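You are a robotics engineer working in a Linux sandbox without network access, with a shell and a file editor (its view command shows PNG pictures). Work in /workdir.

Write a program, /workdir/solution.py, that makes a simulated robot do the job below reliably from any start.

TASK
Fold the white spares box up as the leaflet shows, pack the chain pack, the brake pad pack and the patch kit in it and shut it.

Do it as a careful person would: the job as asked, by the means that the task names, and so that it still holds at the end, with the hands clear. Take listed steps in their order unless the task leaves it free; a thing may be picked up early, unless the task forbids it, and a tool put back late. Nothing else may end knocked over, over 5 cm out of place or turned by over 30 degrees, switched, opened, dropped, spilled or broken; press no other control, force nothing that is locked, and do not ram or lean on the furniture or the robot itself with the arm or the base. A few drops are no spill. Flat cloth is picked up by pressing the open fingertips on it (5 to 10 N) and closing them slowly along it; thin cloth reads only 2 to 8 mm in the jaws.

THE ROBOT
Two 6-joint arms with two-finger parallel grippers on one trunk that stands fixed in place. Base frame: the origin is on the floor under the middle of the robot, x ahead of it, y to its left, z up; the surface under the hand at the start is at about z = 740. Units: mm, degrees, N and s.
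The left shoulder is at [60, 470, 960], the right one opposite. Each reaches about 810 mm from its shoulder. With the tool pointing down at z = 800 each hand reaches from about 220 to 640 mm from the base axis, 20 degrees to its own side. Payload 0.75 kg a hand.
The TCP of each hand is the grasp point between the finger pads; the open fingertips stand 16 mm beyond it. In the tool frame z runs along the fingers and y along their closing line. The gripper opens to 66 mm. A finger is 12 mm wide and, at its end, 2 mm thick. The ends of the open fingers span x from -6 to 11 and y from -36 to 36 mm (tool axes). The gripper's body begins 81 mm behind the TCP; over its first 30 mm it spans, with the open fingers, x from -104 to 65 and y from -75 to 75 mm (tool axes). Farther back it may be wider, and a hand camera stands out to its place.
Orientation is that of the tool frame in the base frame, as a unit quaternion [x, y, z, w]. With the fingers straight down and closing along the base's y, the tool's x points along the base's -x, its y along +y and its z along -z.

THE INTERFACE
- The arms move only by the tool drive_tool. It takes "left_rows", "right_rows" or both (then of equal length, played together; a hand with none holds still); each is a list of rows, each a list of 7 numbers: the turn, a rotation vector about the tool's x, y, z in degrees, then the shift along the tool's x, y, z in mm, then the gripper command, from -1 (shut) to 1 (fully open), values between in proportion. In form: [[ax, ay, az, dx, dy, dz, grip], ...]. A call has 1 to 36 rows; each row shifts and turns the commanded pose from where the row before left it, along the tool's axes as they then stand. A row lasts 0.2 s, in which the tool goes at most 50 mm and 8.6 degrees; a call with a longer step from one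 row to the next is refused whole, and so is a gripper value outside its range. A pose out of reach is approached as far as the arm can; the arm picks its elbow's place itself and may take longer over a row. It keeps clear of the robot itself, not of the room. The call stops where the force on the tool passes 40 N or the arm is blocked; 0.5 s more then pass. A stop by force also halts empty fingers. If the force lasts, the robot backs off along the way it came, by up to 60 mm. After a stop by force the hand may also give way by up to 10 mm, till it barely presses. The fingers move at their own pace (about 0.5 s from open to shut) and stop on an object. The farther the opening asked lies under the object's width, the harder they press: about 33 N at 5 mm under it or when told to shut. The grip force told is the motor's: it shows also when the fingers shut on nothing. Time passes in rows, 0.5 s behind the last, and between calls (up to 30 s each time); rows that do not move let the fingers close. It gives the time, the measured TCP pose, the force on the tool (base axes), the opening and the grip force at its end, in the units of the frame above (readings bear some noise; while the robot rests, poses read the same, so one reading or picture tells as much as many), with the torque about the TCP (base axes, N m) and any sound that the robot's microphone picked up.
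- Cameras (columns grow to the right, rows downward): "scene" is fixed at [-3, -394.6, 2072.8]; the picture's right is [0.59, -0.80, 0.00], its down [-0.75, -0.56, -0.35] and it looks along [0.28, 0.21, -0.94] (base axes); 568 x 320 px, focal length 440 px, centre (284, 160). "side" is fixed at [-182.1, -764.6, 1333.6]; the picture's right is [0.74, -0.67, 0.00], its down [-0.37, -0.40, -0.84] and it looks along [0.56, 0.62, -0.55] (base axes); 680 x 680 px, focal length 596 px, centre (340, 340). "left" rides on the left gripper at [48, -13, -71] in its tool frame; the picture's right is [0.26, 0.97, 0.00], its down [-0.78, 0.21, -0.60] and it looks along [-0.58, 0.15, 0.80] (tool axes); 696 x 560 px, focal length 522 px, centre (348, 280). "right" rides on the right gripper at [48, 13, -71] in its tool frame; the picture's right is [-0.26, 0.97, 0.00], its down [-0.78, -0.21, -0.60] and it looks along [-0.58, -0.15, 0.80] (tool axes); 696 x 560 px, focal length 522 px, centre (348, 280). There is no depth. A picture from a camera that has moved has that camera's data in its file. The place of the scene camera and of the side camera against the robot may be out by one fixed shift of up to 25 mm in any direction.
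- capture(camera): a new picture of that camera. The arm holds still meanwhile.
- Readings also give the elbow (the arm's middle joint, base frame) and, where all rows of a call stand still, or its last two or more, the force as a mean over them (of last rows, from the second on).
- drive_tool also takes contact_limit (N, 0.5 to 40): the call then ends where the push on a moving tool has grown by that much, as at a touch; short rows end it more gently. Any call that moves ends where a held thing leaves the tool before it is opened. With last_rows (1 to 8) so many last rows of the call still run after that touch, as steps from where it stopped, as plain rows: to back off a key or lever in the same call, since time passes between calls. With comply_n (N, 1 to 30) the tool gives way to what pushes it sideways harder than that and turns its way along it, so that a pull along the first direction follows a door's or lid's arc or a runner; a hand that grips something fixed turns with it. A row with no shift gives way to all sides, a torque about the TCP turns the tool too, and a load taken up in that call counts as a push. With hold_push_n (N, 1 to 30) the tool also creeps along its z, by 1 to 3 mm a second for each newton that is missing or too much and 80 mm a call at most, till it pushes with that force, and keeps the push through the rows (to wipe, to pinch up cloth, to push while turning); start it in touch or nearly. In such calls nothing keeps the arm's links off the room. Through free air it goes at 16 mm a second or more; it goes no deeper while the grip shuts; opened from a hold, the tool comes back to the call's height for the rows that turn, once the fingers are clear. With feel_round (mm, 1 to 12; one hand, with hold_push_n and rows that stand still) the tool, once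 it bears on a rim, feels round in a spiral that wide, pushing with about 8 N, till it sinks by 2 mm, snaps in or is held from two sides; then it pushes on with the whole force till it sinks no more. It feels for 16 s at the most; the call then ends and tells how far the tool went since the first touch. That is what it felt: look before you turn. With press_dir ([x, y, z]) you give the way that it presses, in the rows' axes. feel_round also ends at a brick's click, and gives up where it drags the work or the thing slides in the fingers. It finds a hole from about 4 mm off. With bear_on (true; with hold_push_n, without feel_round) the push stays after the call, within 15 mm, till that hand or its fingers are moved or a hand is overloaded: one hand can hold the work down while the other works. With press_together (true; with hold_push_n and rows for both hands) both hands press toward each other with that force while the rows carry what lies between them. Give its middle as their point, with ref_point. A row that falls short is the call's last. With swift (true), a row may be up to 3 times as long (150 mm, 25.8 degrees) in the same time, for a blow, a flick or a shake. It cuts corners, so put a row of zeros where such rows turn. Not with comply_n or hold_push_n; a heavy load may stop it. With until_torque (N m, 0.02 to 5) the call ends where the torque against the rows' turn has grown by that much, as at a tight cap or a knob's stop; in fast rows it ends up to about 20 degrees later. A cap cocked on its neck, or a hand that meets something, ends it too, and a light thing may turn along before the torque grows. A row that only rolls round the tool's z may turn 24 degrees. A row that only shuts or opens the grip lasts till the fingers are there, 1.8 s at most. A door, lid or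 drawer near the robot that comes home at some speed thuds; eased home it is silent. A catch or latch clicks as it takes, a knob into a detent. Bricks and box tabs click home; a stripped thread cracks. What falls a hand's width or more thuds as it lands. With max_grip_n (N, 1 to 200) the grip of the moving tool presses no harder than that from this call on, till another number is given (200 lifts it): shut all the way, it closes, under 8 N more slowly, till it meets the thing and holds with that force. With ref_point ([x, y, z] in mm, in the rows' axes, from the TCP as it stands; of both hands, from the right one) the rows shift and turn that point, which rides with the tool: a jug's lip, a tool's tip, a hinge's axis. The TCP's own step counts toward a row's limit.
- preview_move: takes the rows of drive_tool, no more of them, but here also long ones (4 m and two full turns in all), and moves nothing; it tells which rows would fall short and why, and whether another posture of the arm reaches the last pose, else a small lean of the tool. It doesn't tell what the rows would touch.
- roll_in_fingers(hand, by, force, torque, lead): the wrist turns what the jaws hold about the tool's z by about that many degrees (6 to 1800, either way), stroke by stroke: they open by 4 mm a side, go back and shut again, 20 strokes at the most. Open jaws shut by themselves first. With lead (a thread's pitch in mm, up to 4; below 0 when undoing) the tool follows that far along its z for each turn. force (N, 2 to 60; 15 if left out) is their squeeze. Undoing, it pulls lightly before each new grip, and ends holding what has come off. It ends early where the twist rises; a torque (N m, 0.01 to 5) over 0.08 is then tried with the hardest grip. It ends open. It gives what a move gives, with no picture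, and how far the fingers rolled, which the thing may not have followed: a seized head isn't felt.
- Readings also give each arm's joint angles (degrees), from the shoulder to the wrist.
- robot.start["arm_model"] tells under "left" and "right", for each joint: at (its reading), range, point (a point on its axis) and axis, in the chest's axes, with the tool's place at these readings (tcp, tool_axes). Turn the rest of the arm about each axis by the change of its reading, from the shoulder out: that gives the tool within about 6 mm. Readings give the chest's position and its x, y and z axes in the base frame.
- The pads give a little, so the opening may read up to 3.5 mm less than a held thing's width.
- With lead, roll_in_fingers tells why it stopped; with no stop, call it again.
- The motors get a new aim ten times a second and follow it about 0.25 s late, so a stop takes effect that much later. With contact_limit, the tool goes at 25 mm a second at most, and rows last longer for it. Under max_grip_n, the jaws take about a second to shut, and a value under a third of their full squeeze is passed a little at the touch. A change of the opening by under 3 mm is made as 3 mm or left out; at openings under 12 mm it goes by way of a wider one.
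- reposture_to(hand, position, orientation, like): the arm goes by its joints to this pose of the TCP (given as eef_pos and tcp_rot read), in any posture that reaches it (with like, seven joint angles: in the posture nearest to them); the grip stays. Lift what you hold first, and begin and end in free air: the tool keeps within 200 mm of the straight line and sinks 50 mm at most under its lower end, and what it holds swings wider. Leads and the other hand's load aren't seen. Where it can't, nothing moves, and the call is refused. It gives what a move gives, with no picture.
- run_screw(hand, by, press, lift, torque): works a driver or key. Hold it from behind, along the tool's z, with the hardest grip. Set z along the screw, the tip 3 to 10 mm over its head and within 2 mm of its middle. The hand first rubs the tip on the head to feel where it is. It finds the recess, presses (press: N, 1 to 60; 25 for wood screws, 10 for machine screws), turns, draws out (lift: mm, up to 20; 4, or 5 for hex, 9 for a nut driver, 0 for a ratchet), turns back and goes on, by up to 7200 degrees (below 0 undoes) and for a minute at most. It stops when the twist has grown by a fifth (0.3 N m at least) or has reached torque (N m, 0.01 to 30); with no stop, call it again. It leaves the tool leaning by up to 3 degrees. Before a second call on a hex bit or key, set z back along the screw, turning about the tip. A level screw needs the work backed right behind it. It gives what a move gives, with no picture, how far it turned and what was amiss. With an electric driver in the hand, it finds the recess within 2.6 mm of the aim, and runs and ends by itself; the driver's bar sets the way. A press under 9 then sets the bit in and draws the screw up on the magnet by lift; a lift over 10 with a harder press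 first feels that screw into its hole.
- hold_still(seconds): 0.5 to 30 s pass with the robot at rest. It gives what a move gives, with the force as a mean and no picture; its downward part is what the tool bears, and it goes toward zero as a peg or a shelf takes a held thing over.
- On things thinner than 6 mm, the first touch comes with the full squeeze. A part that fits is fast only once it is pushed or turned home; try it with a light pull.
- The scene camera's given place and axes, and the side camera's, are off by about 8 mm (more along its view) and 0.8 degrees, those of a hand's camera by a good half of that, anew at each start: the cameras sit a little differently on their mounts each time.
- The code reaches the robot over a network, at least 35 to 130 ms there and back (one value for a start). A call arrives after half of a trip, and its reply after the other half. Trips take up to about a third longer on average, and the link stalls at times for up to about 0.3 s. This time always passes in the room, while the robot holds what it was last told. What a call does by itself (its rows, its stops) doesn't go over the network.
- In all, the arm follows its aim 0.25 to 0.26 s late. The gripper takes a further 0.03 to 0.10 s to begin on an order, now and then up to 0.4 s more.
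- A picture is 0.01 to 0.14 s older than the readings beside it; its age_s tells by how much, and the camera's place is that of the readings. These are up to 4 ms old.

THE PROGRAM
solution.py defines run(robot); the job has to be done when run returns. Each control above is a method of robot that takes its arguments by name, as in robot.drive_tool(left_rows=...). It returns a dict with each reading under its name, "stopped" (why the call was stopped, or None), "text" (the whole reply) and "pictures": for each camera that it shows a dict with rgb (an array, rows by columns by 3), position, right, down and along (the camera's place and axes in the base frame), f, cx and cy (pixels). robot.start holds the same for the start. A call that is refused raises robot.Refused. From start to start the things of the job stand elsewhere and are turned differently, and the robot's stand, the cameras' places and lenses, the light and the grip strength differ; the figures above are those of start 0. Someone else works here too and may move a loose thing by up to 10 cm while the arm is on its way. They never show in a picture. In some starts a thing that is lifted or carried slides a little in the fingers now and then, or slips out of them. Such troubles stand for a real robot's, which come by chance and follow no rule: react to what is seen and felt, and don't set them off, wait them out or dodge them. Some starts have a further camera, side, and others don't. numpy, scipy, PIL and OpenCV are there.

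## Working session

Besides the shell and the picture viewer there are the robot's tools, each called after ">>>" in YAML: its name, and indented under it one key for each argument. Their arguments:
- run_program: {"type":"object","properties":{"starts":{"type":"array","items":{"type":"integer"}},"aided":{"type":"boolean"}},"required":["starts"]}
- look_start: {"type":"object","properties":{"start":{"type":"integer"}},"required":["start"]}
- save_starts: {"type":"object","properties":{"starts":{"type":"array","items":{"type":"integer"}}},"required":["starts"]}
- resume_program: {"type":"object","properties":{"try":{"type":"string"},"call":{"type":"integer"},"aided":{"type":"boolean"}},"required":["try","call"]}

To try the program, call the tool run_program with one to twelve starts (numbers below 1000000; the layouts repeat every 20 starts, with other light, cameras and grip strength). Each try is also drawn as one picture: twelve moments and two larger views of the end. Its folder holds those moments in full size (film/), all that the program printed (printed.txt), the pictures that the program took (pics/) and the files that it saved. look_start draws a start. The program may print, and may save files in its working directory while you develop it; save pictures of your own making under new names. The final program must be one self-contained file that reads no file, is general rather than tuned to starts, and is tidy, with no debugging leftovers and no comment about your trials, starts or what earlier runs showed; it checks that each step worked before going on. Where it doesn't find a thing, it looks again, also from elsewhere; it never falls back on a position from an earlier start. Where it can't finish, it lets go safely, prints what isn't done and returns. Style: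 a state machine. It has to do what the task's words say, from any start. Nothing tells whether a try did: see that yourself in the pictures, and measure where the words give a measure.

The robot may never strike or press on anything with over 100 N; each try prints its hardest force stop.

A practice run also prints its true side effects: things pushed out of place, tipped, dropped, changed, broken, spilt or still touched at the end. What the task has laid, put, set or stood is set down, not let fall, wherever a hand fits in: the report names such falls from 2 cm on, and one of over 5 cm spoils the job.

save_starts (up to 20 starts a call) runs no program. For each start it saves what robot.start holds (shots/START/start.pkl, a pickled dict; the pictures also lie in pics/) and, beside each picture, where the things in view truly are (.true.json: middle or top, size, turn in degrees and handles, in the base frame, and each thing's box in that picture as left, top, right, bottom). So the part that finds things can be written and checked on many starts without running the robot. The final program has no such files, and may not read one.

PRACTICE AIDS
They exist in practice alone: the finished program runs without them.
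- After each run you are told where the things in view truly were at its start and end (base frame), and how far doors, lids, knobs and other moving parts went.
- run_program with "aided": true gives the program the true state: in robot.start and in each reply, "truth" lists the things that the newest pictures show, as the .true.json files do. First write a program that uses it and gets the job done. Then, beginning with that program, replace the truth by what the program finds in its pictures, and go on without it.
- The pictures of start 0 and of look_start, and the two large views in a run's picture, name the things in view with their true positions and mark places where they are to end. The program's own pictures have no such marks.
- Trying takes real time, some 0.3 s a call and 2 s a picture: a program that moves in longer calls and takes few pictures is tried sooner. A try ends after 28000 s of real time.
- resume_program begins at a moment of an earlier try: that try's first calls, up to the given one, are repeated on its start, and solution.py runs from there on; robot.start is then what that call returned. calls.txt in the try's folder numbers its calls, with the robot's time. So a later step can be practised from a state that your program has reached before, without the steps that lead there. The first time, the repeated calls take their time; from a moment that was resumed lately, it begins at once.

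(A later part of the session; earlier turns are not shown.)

```bash
cd /workdir/dev; cat b_vision.py; cat b_wpacks.py
```

```text
# ---------------------------------------------------------------- pictures

def sample(image, pixels, order=1):
    return map_coordinates(image, [pixels[..., 1] - 0.5, pixels[..., 0] - 0.5], order=order, cval=np.nan)


class View:
    """A picture with its camera's pose, which is uncertain by `doubt` (mm, degrees) about `pivot`."""

    def __init__(self, picture, R, position, pivot=None, doubt=(3.0, 0.5)):
        self.rgb = picture["rgb"].astype(np.float32)
        self.f, self.centre = picture["f"], vec(picture["cx"], picture["cy"])
        self.R0, self.position0 = R, np.asarray(position, float)
        self.pivot = self.position0 if pivot is None else pivot
        self.doubt = np.repeat(np.asarray(doubt, float), 3)
        self.hidden = np.zeros(self.rgb.shape[:2], np.float32)
        self.card = cv2.GaussianBlur(np.log(self.rgb[..., 2] + 25), (0, 0), 0.8)
        self.correct(np.zeros(6))

    def correct(self, error):
        self.error = error
        turn = from_rotvec(error[3:])
        self.R = turn @ self.R0
        self.position = self.pivot + turn @ (self.position0 - self.pivot) + error[:3]

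    def project(self, points):
        c = (points - self.position) @ self.R
        return self.centre + self.f * c[..., :2] / np.maximum(c[..., 2:], 1.0)

    def on_plane(self, pixels, z):
        pixels = (np.asarray(pixels, float) - self.centre) / self.f
        rays = np.concatenate([pixels, np.ones(pixels.shape[:-1] + (1,))], -1) @ self.R.T
        return self.position + rays * (z - self.position[2]) / rays[..., 2:]

    def hide(self, parts, margin):
        """Marks what these convex parts cover."""
        mask = np.zeros(self.hidden.shape, np.uint8)
        for part in parts:
            depth = (part - self.position) @ self.R[:, 2] - 8
            ahead, behind = np.flatnonzero(depth > 0), np.flatnonzero(depth <= 0)
            if len(ahead):
                cuts = [part[i] + (part[j] - part[i]) * depth[i] / (depth[i] - depth[j]) for i in ahead for j in behind]
                pixels = self.project(np.vstack([part[ahead], *cuts])).clip(-2e4, 2e4)
                cv2.fillConvexPoly(mask, cv2.convexHull(pixels.astype(np.int32)), 1)
        self.hidden = np.maximum(self.hidden, cv2.dilate(mask, np.ones((2 * margin + 1,) * 2, np.uint8)))

    def shows(self, pixels):
        return sample(self.hidden, pixels, 0) == 0


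def edge_peaks(image, pixels, normals, reach, polarity):
    """The three strongest steps along each normal: their offsets and strengths."""
    offsets = np.arange(-reach - 1, reach + 1.1, 0.5 if reach < 12 else 1.0)
    step = offsets[1] - offsets[0]
    slope = np.gradient(sample(image, pixels[:, None] + normals[:, None] * offsets[:, None]), step, axis=1)
    slope = np.nan_to_num(np.where(polarity[:, None] == 0, abs(slope), slope * polarity[:, None]))
    before, here, after = slope[:, :-2], slope[:, 1:-1], slope[:, 2:]
    peaks = np.where((here > before) & (here >= after) & (here > 0), here, 0)
    best = np.argsort(-peaks, axis=1)[:, :3]
    before, here, after, strength = (np.take_along_axis(a, best, 1) for a in (before, here, after, peaks))
    shift = 0.5 * (before - after) / np.minimum(before - 2 * here + after, -1e-9)
    return offsets[1:-1][best] + step * shift.clip(-1, 1), strength


# ---------------------------------------------------------------- where a hand's camera really sits

MOUNT = {hand: (frame(vec(-0.5772, -0.153 * s, 0.8021), vec(-0.7753, -0.2057 * s, -0.5971)), vec(48.1, 12.7 * s, -70.7))
         for hand, s in MIRROR.items()}
FINGER_EDGES = [((5.8, 0.18, 16.68), (-0.7, 0.08, 16.48)), ((7.8, 3.1, 14.7), (13.7, 14.7, -13.3)),
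                ((-3.1, 0.3, 14.0), (-14.7, 3.5, -18.6))]


def find_mount(hand, picture, gap):
    """The camera's pose in the tool frame, from the outlines of the open fingers, and the share that fits."""
    t = np.linspace(0, 1, 12)[:, None]
    points = np.vstack([np.add(a, np.subtract(b, a) * t) for a, b in FINGER_EDGES]) + (0, gap / 2, 0)
    along = np.repeat([unit(np.subtract(b, a)) for a, b in FINGER_EDGES], len(t), 0)
    points, along = (np.vstack([a * (1, -1, 1), a]) for a in (points, along))
    view = View(picture, *MOUNT[hand], doubt=(3.5, 0.4))
    bright = cv2.GaussianBlur(np.log(view.rgb.max(2) + 25), (0, 0), 0.8)
    pixels = view.project(points)
    middles = np.repeat(pixels.reshape(2, -1, 2).mean(1), len(points) // 2, 0)
    normals = unit((view.project(points + 0.1 * along) - pixels)[:, ::-1] * (-1, 1))
    normals *= np.sign(((pixels - middles) * normals).sum(1))[:, None]
    coarse = cv2.GaussianBlur(bright, (0, 0), 2.5)
    shifts = cuboid(*[np.arange(-12, 12.1, 1.0)] * 3)
    tried = view.project(points[::2] - shifts[:, None])
    steps = np.nan_to_num(sample(coarse, tried + 4 * normals[::2]) - sample(coarse, tried - 4 * normals[::2]))
    view.correct(np.r_[shifts[np.tanh(3 * steps).sum(1).argmax()], 0, 0, 0])
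    for reach in (10, 5, 3):
        pixels = view.project(points)
        offsets, strength = edge_peaks(bright, pixels, normals, reach, np.ones(len(points)))
        found = pixels + normals * offsets[:, :1]
        for _ in range(4):
            miss = ((found - view.project(points)) * normals).sum(1)
            weight = (strength[:, 0] > 0.02) / (1 + (4 * miss / reach) ** 2) ** 2 / 0.4 ** 2
            J = view_jacobian(view, points, pixel_gradient(view, points, normals))
            H = J.T @ (J * weight[:, None]) + np.diag(view.doubt ** -2)
            view.correct(view.error + np.linalg.solve(H, J.T @ (weight * miss) - view.error / view.doubt ** 2))
    return (view.R, view.position), np.mean((abs(miss) < 1.2) & (strength[:, 0] > 0.02))


def pixel_gradient(view, points, normals):
    """How far each point's picture moves along its normal when the point moves."""
    c = (points - view.position) @ view.R
    inward = -(normals * c[:, :2]).sum(1) / c[:, 2]
    return np.column_stack([normals, inward]) * (view.f / c[:, 2:]) @ view.R.T


def view_jacobian(view, points, gradient):
    return -np.hstack([gradient, np.radians(np.cross(points - view.pivot, gradient))])


# ---------------------------------------------------------------- fitting the box to pictures

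def make_edge_points():
    """Points along the panels' outlines: panel, flat place, outward direction and the crease they lie on, if any."""
    rows = []
    for index, (name, (_, _, _, outline)) in enumerate(PANELS.items()):
        creases = [c for c in CREASES if c == name or PANELS[c][0] == name]
        for loop in [outline] + (SLOTS if name == "base" else []):
            for a, b in zip(loop, np.roll(loop, -1, 0)):
                length, along = np.linalg.norm(b - a), unit(b - a)
                on = [c for c in creases if max(abs(np.cross(vec(*p, CARD / 2) - PANELS[c][1], PANELS[c][2])[2])
                                                for p in (a, b)) < 0.1]
                if length > 8:
                    for t in np.linspace(3, length - 3, max(2, int(length / 5))):
                        rows.append((index, *(a + along * t), along[1], -along[0], CREASES.index(on[0]) if on else -1))
    rows = np.array(rows)
    flat = np.column_stack([rows[:, 1:3], np.full(len(rows), CARD / 2)])
    return rows[:, 0].astype(int), flat, np.column_stack([rows[:, 3:5], np.zeros(len(rows))]), rows[:, 5].astype(int)


EDGE_PANEL, EDGE_FLAT, EDGE_OUT, EDGE_CREASE = make_edge_points()


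def carries(crease, panel):
    return panel is not None and (panel == crease or carries(crease, PANELS[panel][0]))


CARRIED = {crease: np.array([carries(crease, panel) for panel in PANELS]) for crease in CREASES}


def inside(outline, points):
    a, b = outline, np.roll(outline, -1, 0)
    x, y = points[:, :1], points[:, 1:2]
    crosses = (a[:, 1] > y) != (b[:, 1] > y)
    return (crosses & (x < a[:, 0] + (y - a[:, 1]) * (b[:, 0] - a[:, 0]) / (b[:, 1] - a[:, 1] + 1e-9))).sum(1) % 2 == 1


def first_hit(box, eye, targets):
    """For each ray from the eye through a target: how far beyond the target it meets card, and which panel."""
    distance = np.linalg.norm(targets - eye, axis=1)
    rays = (targets - eye) / distance[:, None]
    nearest, which = np.full(len(targets), np.inf), np.full(len(targets), -1)
    for index, (name, (R, t)) in enumerate(box.placed.items()):
        start, local = (eye - t) @ R, rays @ R
        outline = PANELS[name][3]
        for w in (0, CARD):
            length = (w - start[2]) / np.where(abs(local[:, 2]) < 1e-6, 1e-6, local[:, 2])
            spot = start[:2] + local[:, :2] * length[:, None]
            hit = (length > 0) & (length < nearest) & (spot > outline.min(0)).all(1) & (spot < outline.max(0)).all(1)
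            hit[hit] = inside(outline, spot[hit])
            if name == "base":
                hit[hit] = ~(inside(SLOTS[0], spot[hit]) | inside(SLOTS[1], spot[hit]))
            nearest[hit], which[hit] = length[hit], index
    return nearest - distance, which


def place(box, panels, flat):
    R, t = (np.array(a)[panels] for a in zip(*box.placed.values()))
    return np.einsum("nij,nj->ni", R, flat) + t


class Edges:
    """The outlines of the box's faces that a view should show."""

    def __init__(self, box, view, everywhere=False):
        panel, flat, out, crease = EDGE_PANEL, EDGE_FLAT, EDGE_OUT, EDGE_CREASE
        middle = place(box, panel, flat)
        outward = place(box, panel, flat + out) - middle
        up = place(box, panel, flat + EZ) - middle
        to_eye = unit(view.position - middle)
        facing = (up * to_eye).sum(1)
        flat = flat + EZ * (np.sign(facing) * CARD / 2)[:, None]
        points = place(box, panel, flat)
        pixels = view.project(points)
        keep = (abs(facing) > 0.06) & ((points - view.position) @ view.R[:, 2] > 20) & (crease < 0)
        keep &= everywhere | view.shows(pixels)
        panel, flat, points, pixels, outward, up, to_eye = (a[keep] for a in (panel, flat, points, pixels, outward, up, to_eye))
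        normals = unit((view.project(points + np.cross(up, outward)) - pixels)[:, ::-1] * (-1, 1))
        normals *= np.sign(((view.project(points + outward) - pixels) * normals).sum(1))[:, None]
        clear = first_hit(box, view.position, points - 0.6 * outward)[0] > -1.0
        across = unit(outward - to_eye * (outward * to_eye).sum(1)[:, None])
        beyond, behind = first_hit(box, view.position, points + 1.2 * across)
        cut_face = (outward * to_eye).sum(1) > 0.3
        clear &= beyond > -2.0
        clear &= (behind < 0) | (behind == panel) | (beyond > 4) | cut_face
        self.polarity = np.where((behind < 0) | cut_face, -1, 0)[clear]
        self.panel, self.flat, self.points, self.outward, self.pixels, self.normals = (
            a[clear] for a in (panel, flat, points, across, pixels, normals))


def box_jacobian(box, panels, points, gradient):
    columns = [gradient, np.radians(np.cross(points - box.origin, gradient))]
    for name in CREASES:
        point, axis = box.crease(name)
        columns.append(np.radians((np.cross(axis, points - point) * gradient).sum(1)) * CARRIED[name][panels])
    return np.column_stack(columns)


def search_bench(box, view, reach, turn, step):
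    """The place on the bench, within this reach and turn, where the box's outline fits the picture best."""
    edges = Edges(box, view, everywhere=True)
    chosen = np.flatnonzero(edges.polarity)
    chosen = chosen[::max(1, len(chosen) // 120)]
    points, outward = edges.points[chosen] - box.origin, edges.outward[chosen]
    depth = max(100.0, (box.origin - view.position) @ view.R[:, 2])
    blurred = cv2.GaussianBlur(view.card, (0, 0), max(0.8, 0.45 * step * view.f / depth))
    blurred[view.hidden > 0] = np.nan
    offsets = np.arange(-(reach // step), reach // step + 1) * step
    shifts = cuboid(offsets, offsets, (0,))
    best = (-np.inf, None)
    turn_step = step / 3.5
    for angle in np.arange(-(turn // turn_step), turn // turn_step + 1) * turn_step:
        R = rot(EZ, angle)
        within, without = (sample(blurred, view.project(box.origin + (points + side * outward) @ R.T + shifts[:, None]), 0)
                           for side in (-step, step))
        scores = np.nan_to_num(np.tanh(4 * (within - without)) - 0.25).sum(1)
        if scores.max() > best[0]:
            best = (scores.max(), vec(*shifts[scores.argmax(), :2], angle))
    return best[1]


BOX_VALUES = Box.POSE + CREASES
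CAMERAS = HANDS + ("scene", "side")
OF_CAMERA = {name: slice(len(BOX_VALUES) + 6 * k, len(BOX_VALUES) + 6 * k + 6) for k, name in enumerate(CAMERAS)}


def box_of(values):
    return Box(**dict(zip(BOX_VALUES, values)))


class Fit:
    """Refines a belief (the box's values and the cameras' errors, with their covariance) on the edges in some views.

    Each view has a `camera`, and a `basis` that turns a change of that camera's six values into one of its pose.
    """

    def __init__(self, values, covariance, views, start, reaches):
        self.prior, self.views, count = values, views, len(values)
        stiffness = np.diag(np.concatenate([np.zeros(count)] + [view.doubt ** -2.0 for view in views]))
        stiffness[:count, :count] = np.linalg.inv(covariance)
        x = self.apply(np.r_[start - values, np.zeros(6 * len(views))])
        for reach in reaches:
            found = [self.candidates(view, reach) for view in views]
            for scale in reach * vec(0.6, 0.4, 0.27, 0.2):
                terms = [self.terms(k, *found[k], scale) for k in range(len(views))]
                J, miss, weight, self.hit = (np.concatenate(parts) for parts in zip(*terms))
                H = stiffness + J.T @ (J * weight[:, None])
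                x = self.apply(x + np.linalg.solve(H, J.T @ (weight * miss) - stiffness @ x))
        self.covariance = np.linalg.inv(H)[:count, :count]
        self.edges = [edges for edges, _, _ in found] #dev
        self.panel = np.concatenate([edges.panel for edges, _, _ in found])
        self.outline = np.concatenate([edges.polarity != 0 for edges, _, _ in found])
        self.count, self.sought = int((self.hit & self.outline).sum()), int(self.outline.sum())
        self.share = self.count / max(1, self.sought)
        self.surprise = x @ stiffness @ x
        self.merit = self.hit.sum() - 0.7 * (self.sought - self.count) - 0.25 * (~self.hit & ~self.outline).sum() - self.surprise / 2

    def apply(self, x):
        count = len(self.prior)
        self.values = self.prior + x[:count]
        self.box = box_of(self.values)
        for view, own in zip(self.views, x[count:].reshape(-1, 6)):
            view.correct(view.basis @ x[OF_CAMERA[view.camera]] + own)
        return x

    def candidates(self, view, reach):
        edges = Edges(self.box, view)
        offsets, strength = edge_peaks(view.card, edges.pixels, edges.normals, reach, edges.polarity)
        ends = edges.pixels[:, None] + edges.normals[:, None] * offsets[..., None]
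        return edges, offsets, np.where(view.shows(ends), np.clip((strength - 0.006) / 0.03, 0, 1), 0)

    def terms(self, k, edges, offsets, strength, scale):
        """For each edge point of a view: how it moves with the values, its miss, its weight, and whether it was found."""
        view, count = self.views[k], len(self.prior)
        points = place(self.box, edges.panel, edges.flat)
        slack = 0.4 * view.f / np.linalg.norm(points - view.position, axis=1)
        misses = offsets - ((view.project(points) - edges.pixels) * edges.normals).sum(1)[:, None]
        spread = np.hypot(scale, slack)
        weights = strength / (1 + (misses / spread[:, None]) ** 2) ** 2
        best = weights.argmax(1)[:, None]
        miss, weight, seen = (np.take_along_axis(a, best, 1)[:, 0] for a in (misses, weights, strength))
        gradient = pixel_gradient(view, points, edges.normals)
        J = np.zeros((len(points), count + 6 * len(self.views)))
        J[:, :len(BOX_VALUES)] = box_jacobian(self.box, edges.panel, points, gradient)
        J[:, count + 6 * k:count + 6 * k + 6] = by_view = view_jacobian(view, points, gradient)
        J[:, OF_CAMERA[view.camera]] = by_view @ view.basis
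        return J, miss, weight / (2 * spread) ** 2, (abs(miss) < 1.0 + 1.5 * slack) & (seen > 0.1)

    def bears_out(self, crease):
        """Whether the edges of what hangs on this crease were found."""
        own = CARRIED[crease][self.panel]
        return self.hit[own].sum() >= max(6, 0.6 * (own & self.outline).sum())


# ---------------------------------------------------------------- finding the packs

PACKS = {"chain pack": vec(105, 52, 20), "patch kit": vec(75, 36, 19), "brake pad pack": vec(70, 48, 18)}
BOARD, FLOOR = BENCH + 9, BENCH + CARD


class Pack:
    """A pack that lies flat: the middle of its underside, and the direction of its length."""

    def __init__(self, name, foot, yaw, score=0.0):
        self.name, self.size, self.foot, self.yaw, self.score = name, PACKS[name], foot, yaw, score
        self.R = rot(EZ, yaw)

    def corners(self):
        return self.foot + cuboid((-0.5, 0.5), (-0.5, 0.5), (0, 1)) * self.size @ self.R.T

    def outline(self, eye):
        """Points on the edges seen from the eye, the way out of the pack at each, and which lie on its silhouette."""
        points, outward, rim = [], [], []
        for axis, side in ((0, 1), (0, -1), (1, 1), (1, -1)):
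            out, along = side * self.R[:, axis], self.R[:, 1 - axis]
            line = self.foot + out * self.size[axis] / 2 + along * self.size[1 - axis] * np.linspace(-0.44, 0.44, 10)[:, None]
            face_shows = unit(eye - line[5]) @ out > 0.12
            for height in (self.size[2], 0)[:1 + face_shows]:
                points += list(line + height * EZ)
                outward += [out] * len(line)
                rim += [height == 0 or not face_shows] * len(line)
        return np.array(points), np.array(outward), np.array(rim)


def tint(view, name):
    """How much each pixel has this pack's colour (0 to 1), and the picture in logarithms."""
    logs = cv2.GaussianBlur(np.log(view.rgb + 12), (0, 0), 0.8)
    r, g, b = np.moveaxis(logs, 2, 0)
    lead = {"chain pack": np.minimum(b - r, 2 * (b - g) + 0.05) - 0.04, "patch kit": g - np.maximum(r, b) - 0.12,
            "brake pad pack": r - g - 1.5 * np.maximum(g - b, 0) - 0.06}[name]
    return np.clip(lead / 0.3, 0, 1) * (view.hidden == 0), logs


def spot_pack(view, name):
    """Where on the bench this pack's colour is thickest, or None."""
    grid = cuboid(np.arange(170, 720, 3.0), np.arange(-560, 560, 3.0), (BOARD + 12,))
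    share = np.nan_to_num(sample(tint(view, name)[0], view.project(grid)))
    rows = len(np.unique(grid[:, 0]))
    share = cv2.GaussianBlur(share.reshape(rows, -1), (0, 0), PACKS[name][0] / 12).ravel()
    return grid[share.argmax()] if share.max() > 0.04 else None


def fit_pack(view, name, spot, levels):
    """The pack near this spot whose edges and colour fit the picture best, lying at one of these levels."""
    colour, logs = tint(view, name)
    layers = np.dstack([logs, colour])
    layers[view.hidden > 0] = np.nan

    def best(pack, step, steps, turns):
        blurred = np.pad(cv2.GaussianBlur(layers, (0, 0), 0.4 * step * view.f / np.linalg.norm(spot - view.position)),
                         ((1, 1), (1, 1), (0, 0)), constant_values=np.nan)
        shifts = cuboid(*[step * np.arange(-steps, steps + 1)] * 2, (0,))
        found = []
        for turn in turns:
            points, outward, rim = Pack(name, pack.foot, pack.yaw + turn).outline(view.position)
            pixels = (view.project(points + side * outward + shifts[:, None]).astype(int) + 1 for side in (-step - 0.3, step + 0.3))
            within, without = (blurred[p[..., 1].clip(0, blurred.shape[0] - 1), p[..., 0].clip(0, blurred.shape[1] - 1)] for p in pixels)
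            edge = np.tanh(2 * np.linalg.norm((within - without)[..., :3], axis=2))
            scores = np.nan_to_num(edge + 0.5 * within[..., 3] - without[..., 3] * rim, nan=0.3).mean(1)
            found.append(Pack(name, pack.foot + shifts[scores.argmax()], pack.yaw + turn, scores.max()))
        return max(found, key=lambda p: p.score)

    def at_level(pack, level):
        ray = pack.foot + pack.size[2] * EZ - view.position
        return Pack(name, pack.foot + ray * (level - pack.foot[2]) / ray[2], pack.yaw)
    rough = best(Pack(name, vec(*spot[:2], levels[0]), 0), 3.0, int(PACKS[name][0] / 7.5), np.arange(0, 180, 6))
    closer = (best(at_level(rough, level), 1.3, 4, np.arange(-4.5, 5, 1.5)) for level in levels)
    return max((best(pack, 0.6, 2, (-0.8, 0, 0.8)) for pack in closer), key=lambda p: p.score)
```

```bash
cd /workdir/dev; cat d_sight.py; cat e_hinge.py; cat g_pack.py
```

```text
# ---------------------------------------------------------------- keeping track of the box

SAFE = BENCH + 115              # fingertips at this height pass over everything but the raised lid


class Sight:
    """What is believed of the box, of the arms' joint offsets and of the fixed cameras' errors."""

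    def __init__(self, body):
        self.body = body
        doubts = np.r_[500, 500, 0.5, 0.05, 0.05, 180, np.full(len(CREASES), 0.1),
                       np.tile(vec(0.6, 1.0, 1.0, 2.5, 2.5, 2.5), 2), np.tile(vec(15, 15, 18, 0.8, 0.8, 0.8), 2)]
        self.values, self.covariance = np.zeros(len(doubts)), np.diag(doubts ** 2)
        self.values[:3] = 400, -200, BENCH
        self.mounts = dict(MOUNT)
        self.last_q = {hand: arm.read_q for hand, arm in body.arms.items()}

    @property
    def box(self):
        return box_of(self.values)

    def doubt(self, name):
        k = [BOX_VALUES.index(value) for value in creases_of(name)]
        return np.sqrt(self.covariance[np.ix_(k, k)].sum())

    def doubtful(self):
        return [name for name in CREASES if self.doubt(name) > 3 and name != "rim"]

    def headroom(self):
        """A height at which fingertips pass over the box."""
        return max(SAFE, place(self.box, EDGE_PANEL, EDGE_FLAT)[:, 2].max() + 45)

    def expect(self, name, value, doubt):
        """Forgets what was known of a value of the box in favour of this guess."""
        k = BOX_VALUES.index(name)
        self.covariance[k], self.covariance[:, k] = 0, 0
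        self.values[k], self.covariance[k, k] = value, doubt ** 2

    def loosen(self, name, doubt):
        k = BOX_VALUES.index(name)
        self.covariance[k, k] += doubt ** 2

    def stirred(self, shift, turn):
        """Allows for the box having slid by about this much, and for its bent creases having crept."""
        for name, doubt in (("x", shift), ("y", shift), ("yaw", turn)):
            self.loosen(name, doubt)
        for name in CREASES:
            if abs(self.box[name]) > 3 and self.doubt(name) < 2:
                self.loosen(name, 0.8)

    def learn_mount(self, hand):
        picture = self.body.robot.capture(camera=hand)["pictures"][hand]
        mount, share = find_mount(hand, picture, self.body.arms[hand].gap)
        if share > 0.6:
            self.mounts[hand] = mount
        return share > 0.6

    def view(self, camera):
        """A new picture, posed as believed, with the robot masked out."""
        picture = self.body.robot.capture(camera=camera)["pictures"][camera]
        if camera in HANDS:
            arm = self.body.arms[camera]
            p, R = chain(camera, arm.q)[:2]
            turn, place_in_tool = self.mounts[camera]
            view = View(picture, R @ turn, p + R @ place_in_tool, p, (0.4, 0.15))
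            view.basis = jacobian(camera, arm.q)
            self.drift(camera)
        else:
            error = self.values[OF_CAMERA[camera]]
            axes = np.column_stack([picture[key] for key in ("right", "down", "along")])
            view = View(picture, from_rotvec(error[3:]) @ axes, picture["position"] + error[:3], doubt=(0.3, 0.02))
            view.basis = np.eye(6)
        view.camera = camera
        for hand, arm in self.body.arms.items():
            p, R = chain(hand, arm.q)[:2]
            parts = gripper_parts(hand, arm.gap)
            if hand == camera:
                view.hide([part @ R.T + p for part in parts[:4]], 8)
            else:
                view.hide([part @ R.T + p for part in parts] + arm_parts(hand, arm.q), 10 if camera in HANDS else 4)
        return view

    def drift(self, hand):
        """The offsets change a little with the posture."""
        q = self.body.arms[hand].read_q
        k = np.arange(len(self.values))[OF_CAMERA[hand]]
        self.covariance[k, k] += (min(1.0, abs(q - self.last_q[hand]).max() / 40) * vec(0.05, 0.1, 0.1, 0.3, 0.3, 0.3)) ** 2
        self.last_q[hand] = q

    def best_fit(self, views):
        """Fits the views from several starts: places on the bench first, then angles of each doubtful crease."""
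        def fitted(start, reaches=(12, 6, 3)):
            return Fit(self.values, self.covariance, views, start, reaches)

        def better(best, fits):
            return max([best] + fits, key=lambda fit: fit.merit)
        best = better(fitted(self.values), [fitted(self.values, (24, 12, 6, 3))])
        for view in views:
            own = OF_CAMERA[view.camera]
            astray = np.sqrt(np.diag(view.basis @ self.covariance[own, own] @ view.basis.T))
            shift = np.hypot(max(self.doubt("x"), self.doubt("y")), astray[:3].max() + 3 * astray[3:].max())
            if best.share < 0.85 or best.count < 25 or shift > 20:
                reach, turn = min(200, 6 + 3 * shift), min(180, 2 + 3 * np.hypot(self.doubt("yaw"), astray[5]))
                view.correct(np.zeros(6))
                start = self.values.copy()
                start[[0, 1, 5]] += search_bench(self.box, view, reach, turn, np.clip(reach / 12, 2.5, 12))
                best = better(best, [fitted(start), fitted(start, (24, 12, 6, 3))])
        for name in self.doubtful() * (1 if best.share > 0.8 else 2):
            k = BOX_VALUES.index(name)
            angles = self.values[k] + self.doubt(name) * np.linspace(-3, 3, 1 + 2 * int(np.ceil(self.doubt(name) / 3)))
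            starts = [np.r_[best.values[:k], angle, best.values[k + 1:]] for angle in angles if -8 < angle < 125]
            best = better(best, [fitted(start, (8, 4, 3)) for start in starts])
        return better(best, [fitted(best.values, (6, 3))])

    def look(self, *cameras, least=40):
        """Updates the belief from new pictures. True if they bear it out, False if they don't, None if they show too little."""
        fit = self.best_fit([self.view(camera) for camera in cameras])
        self.fit = fit #dev
        if fit.count < least or fit.share < 0.68:
            return False if fit.sought >= 30 and fit.share < 0.5 else None
        unseen = [(name, self.box[name], self.doubt(name)) for name in self.doubtful() if not fit.bears_out(name)]
        self.values, self.covariance = fit.values, fit.covariance
        for guess in unseen:
            self.expect(*guess)
        for hand, arm in self.body.arms.items():
            arm.recalibrate(self.values[OF_CAMERA[hand]])
        return True


def viewpoint(hand, target, heading, tilt, distance):
    """An open hand whose camera looks at a target along a heading, past the fingertips."""
    turn, place_in_tool = MOUNT[hand]
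    R = frame(heading * sin(tilt) - EZ * cos(tilt), np.cross(EZ, heading))
    return Pose(target + R @ (TIP - place_in_tool - distance * turn @ unit((0, -0.2, 1))), R, FULL_GAP)


class Lookout:
    """Takes the hands' cameras to where they show the box."""

    def __init__(self, body, sight):
        self.body, self.sight, self.arms = body, sight, body.arms
        self.pressing = set()

    def go(self, hand, poses):
        """Goes to the first of these poses that is within easy reach."""
        pose = next((pose for pose in poses if self.arms[hand].strain([pose]) < 40), None)
        if pose is None:
            return False
        aim = self.arms[hand].aim
        if np.linalg.norm(pose.tip() - aim.tip()) > 30 or abs(pose.R - aim.R).max() > 0.15 or aim.grip < FULL_GAP:
            self.body.travel(hand, pose, self.sight.headroom() if hand == "right" else SAFE)
        return True

    def stand_by(self, hand):
        """Takes a hand out of the other's way, to where it watches the box from the front or from behind."""
        middle = np.clip(self.sight.box.origin, (320, -300, BENCH + 20), (430, -100, BENCH + 20))
        if hand == "left":
            self.go(hand, [viewpoint(hand, middle - 60 * EY, -EY, 32, 560)])
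        else:
            self.go(hand, [viewpoint(hand, middle, EY, 15, distance) for distance in (430, 400)])

    def survey(self):
        """Finds the blank, and learns from it where the hands and their cameras truly are."""
        sight = self.sight
        for hand in HANDS:
            self.body.anchor(hand)
        found = sight.look("scene")
        for hand in HANDS:
            if not sight.learn_mount(hand):
                self.stand_by(hand)
                sight.learn_mount(hand)
        for hand in HANDS:
            if not found:
                self.stand_by(hand)
                found = sight.look("scene")
        if not found and not sight.look("right"):
            raise Setback("the blank is not to be seen")
        sight.look("right")
        self.stand_by("right")
        sight.look("right")
        for u, v, spin in ((0, 190, 0), (-40, 200, 70), (0, 200, -60)):
            tip = sight.box.at(u, v, 150)
            if self.go("left", [Pose(tip, leaning("left", tip, tilt, spin), FULL_GAP) for tilt in (22, 32)]):
                sight.look("left")
        self.stand_by("left")
        for u, v, spin in ((20, 60, 90), (20, -120, -80), (-40, 0, 0)):
            tip = sight.box.at(u, v, 170)
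            if self.go("right", [Pose(tip, rot(EZ, spin) @ DOWN, FULL_GAP), Pose(tip, leaning("right", tip, 25), FULL_GAP)]):
                sight.look("right")

    def inspect(self):
        """Looks, from further sides if need be, until the box's place and the angles of its creases are known."""
        sight, misses = self.sight, 0
        if "left" not in self.pressing:
            self.stand_by("left")
        for heading in (None, 45, 135, 90, 0, 180):
            if heading is not None:
                panel = (sight.doubtful() + ["base"])[0] if not misses else "base"
                target = middle_of(sight.box, panel)
                distance = 300 + 50 * (panel == "base") + max(0, sight.headroom() - target[2] - 130)
                if not self.go("right", [viewpoint("right", target, rot(EZ, heading) @ EX, tilt, distance) for tilt in (12, 0, 25)]):
                    continue
            seen = sight.look(*HANDS, *["scene"] * (misses > 0))
            if seen and not sight.doubtful():
                return
            misses = 0 if seen else misses + 1
            if misses:
                sight.stirred(12 * misses ** 2, 3 * misses ** 2)
            for name in CREASES if misses == 2 else ():
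                if sight.box[name] > 3 and name != "rim":
                    sight.loosen(name, 8)
        if misses:
            raise Setback("the box is not to be made out")
        for name in sight.doubtful():
            sight.expect(name, sight.box[name], 2)


# ---------------------------------------------------------------- working a crease

LENGTH = {"far side": 53.5, "near side": 53.5, "far wing": 45.2, "near wing": 45.2, "flap": 46.0, "inner": 55.4,
          "front": 61.0}
GRASP_AT = {"far side": (0, 30, -30), "near side": (0, 30, -30), "far wing": (17,), "near wing": (-17,),
            "flap": (0, 30, -30), "inner": (0,), "front": (0,)}
SET_SHARE = 0.6                 # of the angle at which a crease is held for some seconds, this much stays
LEVEL = -2.8                    # the lean at which one open fingertip stands on card and the other on the bench


def sprung_back(name, peak):
    return max(0.0, 0.577 * (peak - 14.8 * len(creases_of(name))))


class Hinge:
    """The plane across a crease: `out` along the unfolded panel, `up` from its parent, `along` the crease."""

    def __init__(self, box, name, along=0.0, flip=1, slant=0.0):
        first = creases_of(name)[0]
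        point, self.axis = box.crease(first)
        self.up = box.placed[PANELS[first][0]][0][:, 2]
        self.out = np.cross(self.up, self.axis)
        self.origin = point + self.axis * along + self.out * (RIM / 2 if name == "inner" else 0)
        self.outer, self.inner, self.slant = flip, -flip, slant

    def at(self, out, up):
        return self.origin + self.out * out + self.up * up

    def polar(self, radius, angle):
        return self.at(radius * cos(angle), radius * sin(angle))

    def axes(self, lean):
        """Fingers that close across the crease, the hand leaning toward the parent by this angle."""
        across = self.out * cos(lean) + self.up * sin(lean)
        return rot(across, self.slant) @ frame(self.out * sin(lean) - self.up * cos(lean), self.outer * across)

    def thumb(self, inset, lean, gap, height=0.0, press=0.0, pull=0.0, **options):
        """The inner fingertip on the parent panel, this far from the crease."""
        return Pose(self.at(-inset, CARD / 2 + height), self.axes(lean), gap, self.inner,
                    -self.up * press - self.out * pull, **options)


def gap_on_edge(length, inset, angle, lean):
    """The opening at which the outer finger keeps the hold that it took on the edge of a panel at this angle."""
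    depth = length * sin(angle)
    across = depth + inset * sin(lean)
    return inset * cos(lean) + np.sqrt(max(0.0, length ** 2 - across ** 2)) - 0.1 * depth


def fold_over_path(length, angle, goal):
    """The thumb's inset, and the leans and openings that take the outer fingertip round the crease toward the goal."""
    inset = min(length + 5, FULL_GAP - 5.5 - length * (cos(angle) - 0.1 * sin(angle)))
    first, last = FULL_GAP - inset, np.clip(0.55 * inset, 17, 26)
    path, peak = [], angle
    for turn in np.linspace(0, goal, 17)[1:]:
        radius = first + (last - first) * min(1, turn / 90)
        tip = vec(inset + radius * cos(turn) + CARD / 2 * sin(turn), radius * sin(turn) - CARD / 2 * (1 + cos(turn)))
        lean, gap = np.degrees(np.arctan2(tip[1], tip[0])), min(FULL_GAP, np.linalg.norm(tip))
        edge = vec(inset + length * cos(turn), length * sin(turn))
        if lean > 48 or gap < 14 or edge @ (cos(lean) - 0.1 * sin(lean), sin(lean) + 0.1 * cos(lean)) < 2:
            break
        path.append((lean, gap))
        peak = turn
    return inset, path, peak


def swung(box, angle):
    """The box with its lid swung up by this angle: the back wall takes most of it until it stands upright."""
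    lid = max(angle - 90, angle / 5.5)
    return box.but({"back": angle - lid, "lid": lid})


def pinch(box, panel, spot, toward, flip, gap=0.0, sink=0.0, **options):
    """A finger on each face of a panel, their tips at a spot of the flat blank and pointing `toward` in its plane."""
    R = box.placed[panel][0]
    return Pose(box.at(*spot, CARD / 2, panel) - sink * EZ, frame(R @ vec(*toward, 0), flip * R[:, 2]), gap, **options)


def backed_off(pose, distance, pace=25.0):
    return pose.shifted(-distance * pose.R[:, 2], pace)


def leaning(hand, tip, tilt, spin=0.0):
    """Fingers that point down and, by this tilt, away from the hand's shoulder."""
    away = unit((tip - SHOULDER[hand]) * (1, 1, 0))
    return frame(away * sin(tilt) - EZ * cos(tilt), np.cross(EZ, away)) @ rot(EZ, spin)


# ---------------------------------------------------------------- packing

BERTHS = {"chain pack": (54, 0), "patch kit": (-62, 8), "brake pad pack": (-8, 8)}
GRIP_DEPTH, GENTLE = 11, 12
OVER_WALLS = BENCH + 92         # with the fingertips this high, a held pack passes over the box's walls


def gripping(pack, tilt, gap, toward, **options):
    """The left hand across a pack's width, leaning along it toward this side, its larger camera underneath."""
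    along = pack.R[:, 0] * np.sign(pack.R[:, 0] @ toward)
    return Pose(pack.foot + (pack.size[2] - GRIP_DEPTH) * EZ, frame(-along * sin(tilt) - EZ * cos(tilt), np.cross(EZ, along)),
                gap, **options)


class Packing:
    """Finding the packs and moving them with the left hand."""

    def __init__(self, body, sight):
        self.body, self.sight, self.arm = body, sight, body.arms["left"]

    def seen_in(self, view, name):
        spot = spot_pack(view, name)
        if spot is None:
            return None
        within = (abs((spot - self.sight.box.origin) @ self.sight.box.R)[:2] < (HALF_U, HALF_V)).all()
        pack = fit_pack(view, name, spot, (FLOOR,) if within else (BOARD, BENCH))
        t = self.body.robot.things.get(name) #dev
        if t: log(f'{name[:5]} {pack.score:.2f}', pack.foot - vec(*t['centre'][:2], t['foot_top_z'][0]), f"{wrap(2 * (pack.yaw - t['yaw'])) / 2:.0f}") #dev
        return pack if pack.score > 0.68 else None

    def look_from(self, pose):
        self.body.travel("left", pose, SAFE)
        return self.sight.view("left")[0]

    def find(self, name):
        """Looks for a pack with the scene camera and then closely, from several sides if need be."""
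        spot = spot_pack(self.sight.view("scene")[0], name)
        spots = [] if spot is None else [(spot, turn) for turn in (0, 40, -40)]
        spots += [(vec(x, y, BOARD + 70), 0) for y in (100, 260, -80) for x in (430, 310)]
        for spot, turn in spots:
            guess = Pack(name, vec(*spot[:2], BOARD), 90 + turn)
            pose = gripping(guess, 25, FULL_GAP, EY).shifted((spot[2] - BOARD + 110) * EZ)
            if self.arm.follow([pose]) is not None:
                pack = self.seen_in(self.look_from(pose), name)
                if pack:
                    return pack
        raise Setback(f"the {name} is not to be seen")

    def setting_down(self, name, tilt, u, v):
        """The hand's pose at a berth. Next to a side wall the pack is tipped, to keep the outer finger off the wall."""
        box, size = self.sight.box, PACKS[name]
        level = gripping(Pack(name, box.at(u, v, CARD), box["yaw"] + 90), tilt, size[1], box.v)
        side = np.sign(u) * (abs(u) > 40)
        edge, turn = box.at(u - side * size[1] / 2, v, CARD), rot(box.v, -15 * side)
        return Pose(edge + turn @ (level.tip() - edge), turn @ level.R, size[1], grip=0)

    def pick(self, name, berth):
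        """Takes a pack in the way that suits its berth, and lifts it. Returns the hand's tilt."""
        pack = self.find(name)
        for _ in range(3):
            gap, toward = min(FULL_GAP, pack.size[1] + 18), unit(SHOULDER["left"] - pack.foot) + EY
            tilt = min((22, 28), key=lambda t: t + sum(self.arm.strain([pose.shifted(80 * EZ), pose]) for pose in (
                gripping(pack, t, gap, toward), self.setting_down(name, t, *berth))))
            above = gripping(pack, tilt, gap, toward).shifted(80 * EZ)
            again = self.seen_in(self.look_from(above), name) or self.find(name)
            moved, pack = np.linalg.norm(again.foot - pack.foot), again
            if moved < 20:
                break
        pose = gripping(pack, tilt, gap, toward, pace=10)
        self.body.move("left", pose.shifted(25 * EZ), pose)
        self.body.work("left", Pose(pose.tip(), pose.R, gap, grip=0), max_grip_n=GENTLE)
        log(f'g{self.arm.gap:.1f}') #dev
        if not -5 < self.arm.gap - pack.size[1] < 3:
            self.body.work("left", Pose(pose.tip(), pose.R, gap, grip=gap), pose.shifted(80 * EZ))
            raise Setback(f"the {name} is not squarely between the fingers")
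        self.body.work("left", Pose(np.r_[pose.tip()[:2], OVER_WALLS], pose.R, pack.size[1], grip=0, pace=15))
        return tilt

    def put(self, name, tilt, berth):
        width = PACKS[name][1]
        down = self.setting_down(name, tilt, *berth)
        self.body.travel("left", down.shifted((OVER_WALLS - down.tip()[2]) * EZ), OVER_WALLS)
        self.sight.look("right")
        down = self.setting_down(name, tilt, *berth)
        self.body.move("left", down.shifted(70 * EZ), down.shifted(22 * EZ, 12))
        log('err', self.sight.box.R.T @ (self.arm.pose().tip() - down.tip())) #dev
        self.body.work("left", down.shifted(-0.5 * EZ, 6))
        log('err', self.sight.box.R.T @ (self.arm.pose().tip() - down.tip()), f'g{self.arm.gap:.1f}') #dev
        released = Pose(down.tip(), down.R, width + 5, grip=width + 5)
        self.body.work("left", released, released)
        self.sight.stirred(1.5, 0.7)
        self.body.move("left", backed_off(released, 20, 8), backed_off(released, 20).shifted(70 * EZ))

    def observe(self):
        """Puts the right hand where its camera looks into the box, over the lid."""
        box = self.sight.box
        self.body.travel("right", Pose(box.at(0, -215, 250), frame(-EZ, -box.u), FULL_GAP), BENCH + 250)

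    def inventory(self):
        """The packs that lie in the box, as seen from above."""
        box = self.sight.box
        tip = box.at(0, 0, 165)
        self.body.travel("left", Pose(tip, frame(-box.v * sin(28) - EZ * cos(28), -box.u), FULL_GAP), SAFE)
        self.sight.look("left")
        view = self.sight.view("left")[0]
        return {name: pack for name in PACKS for pack in [self.seen_in(view, name)] if pack}
```

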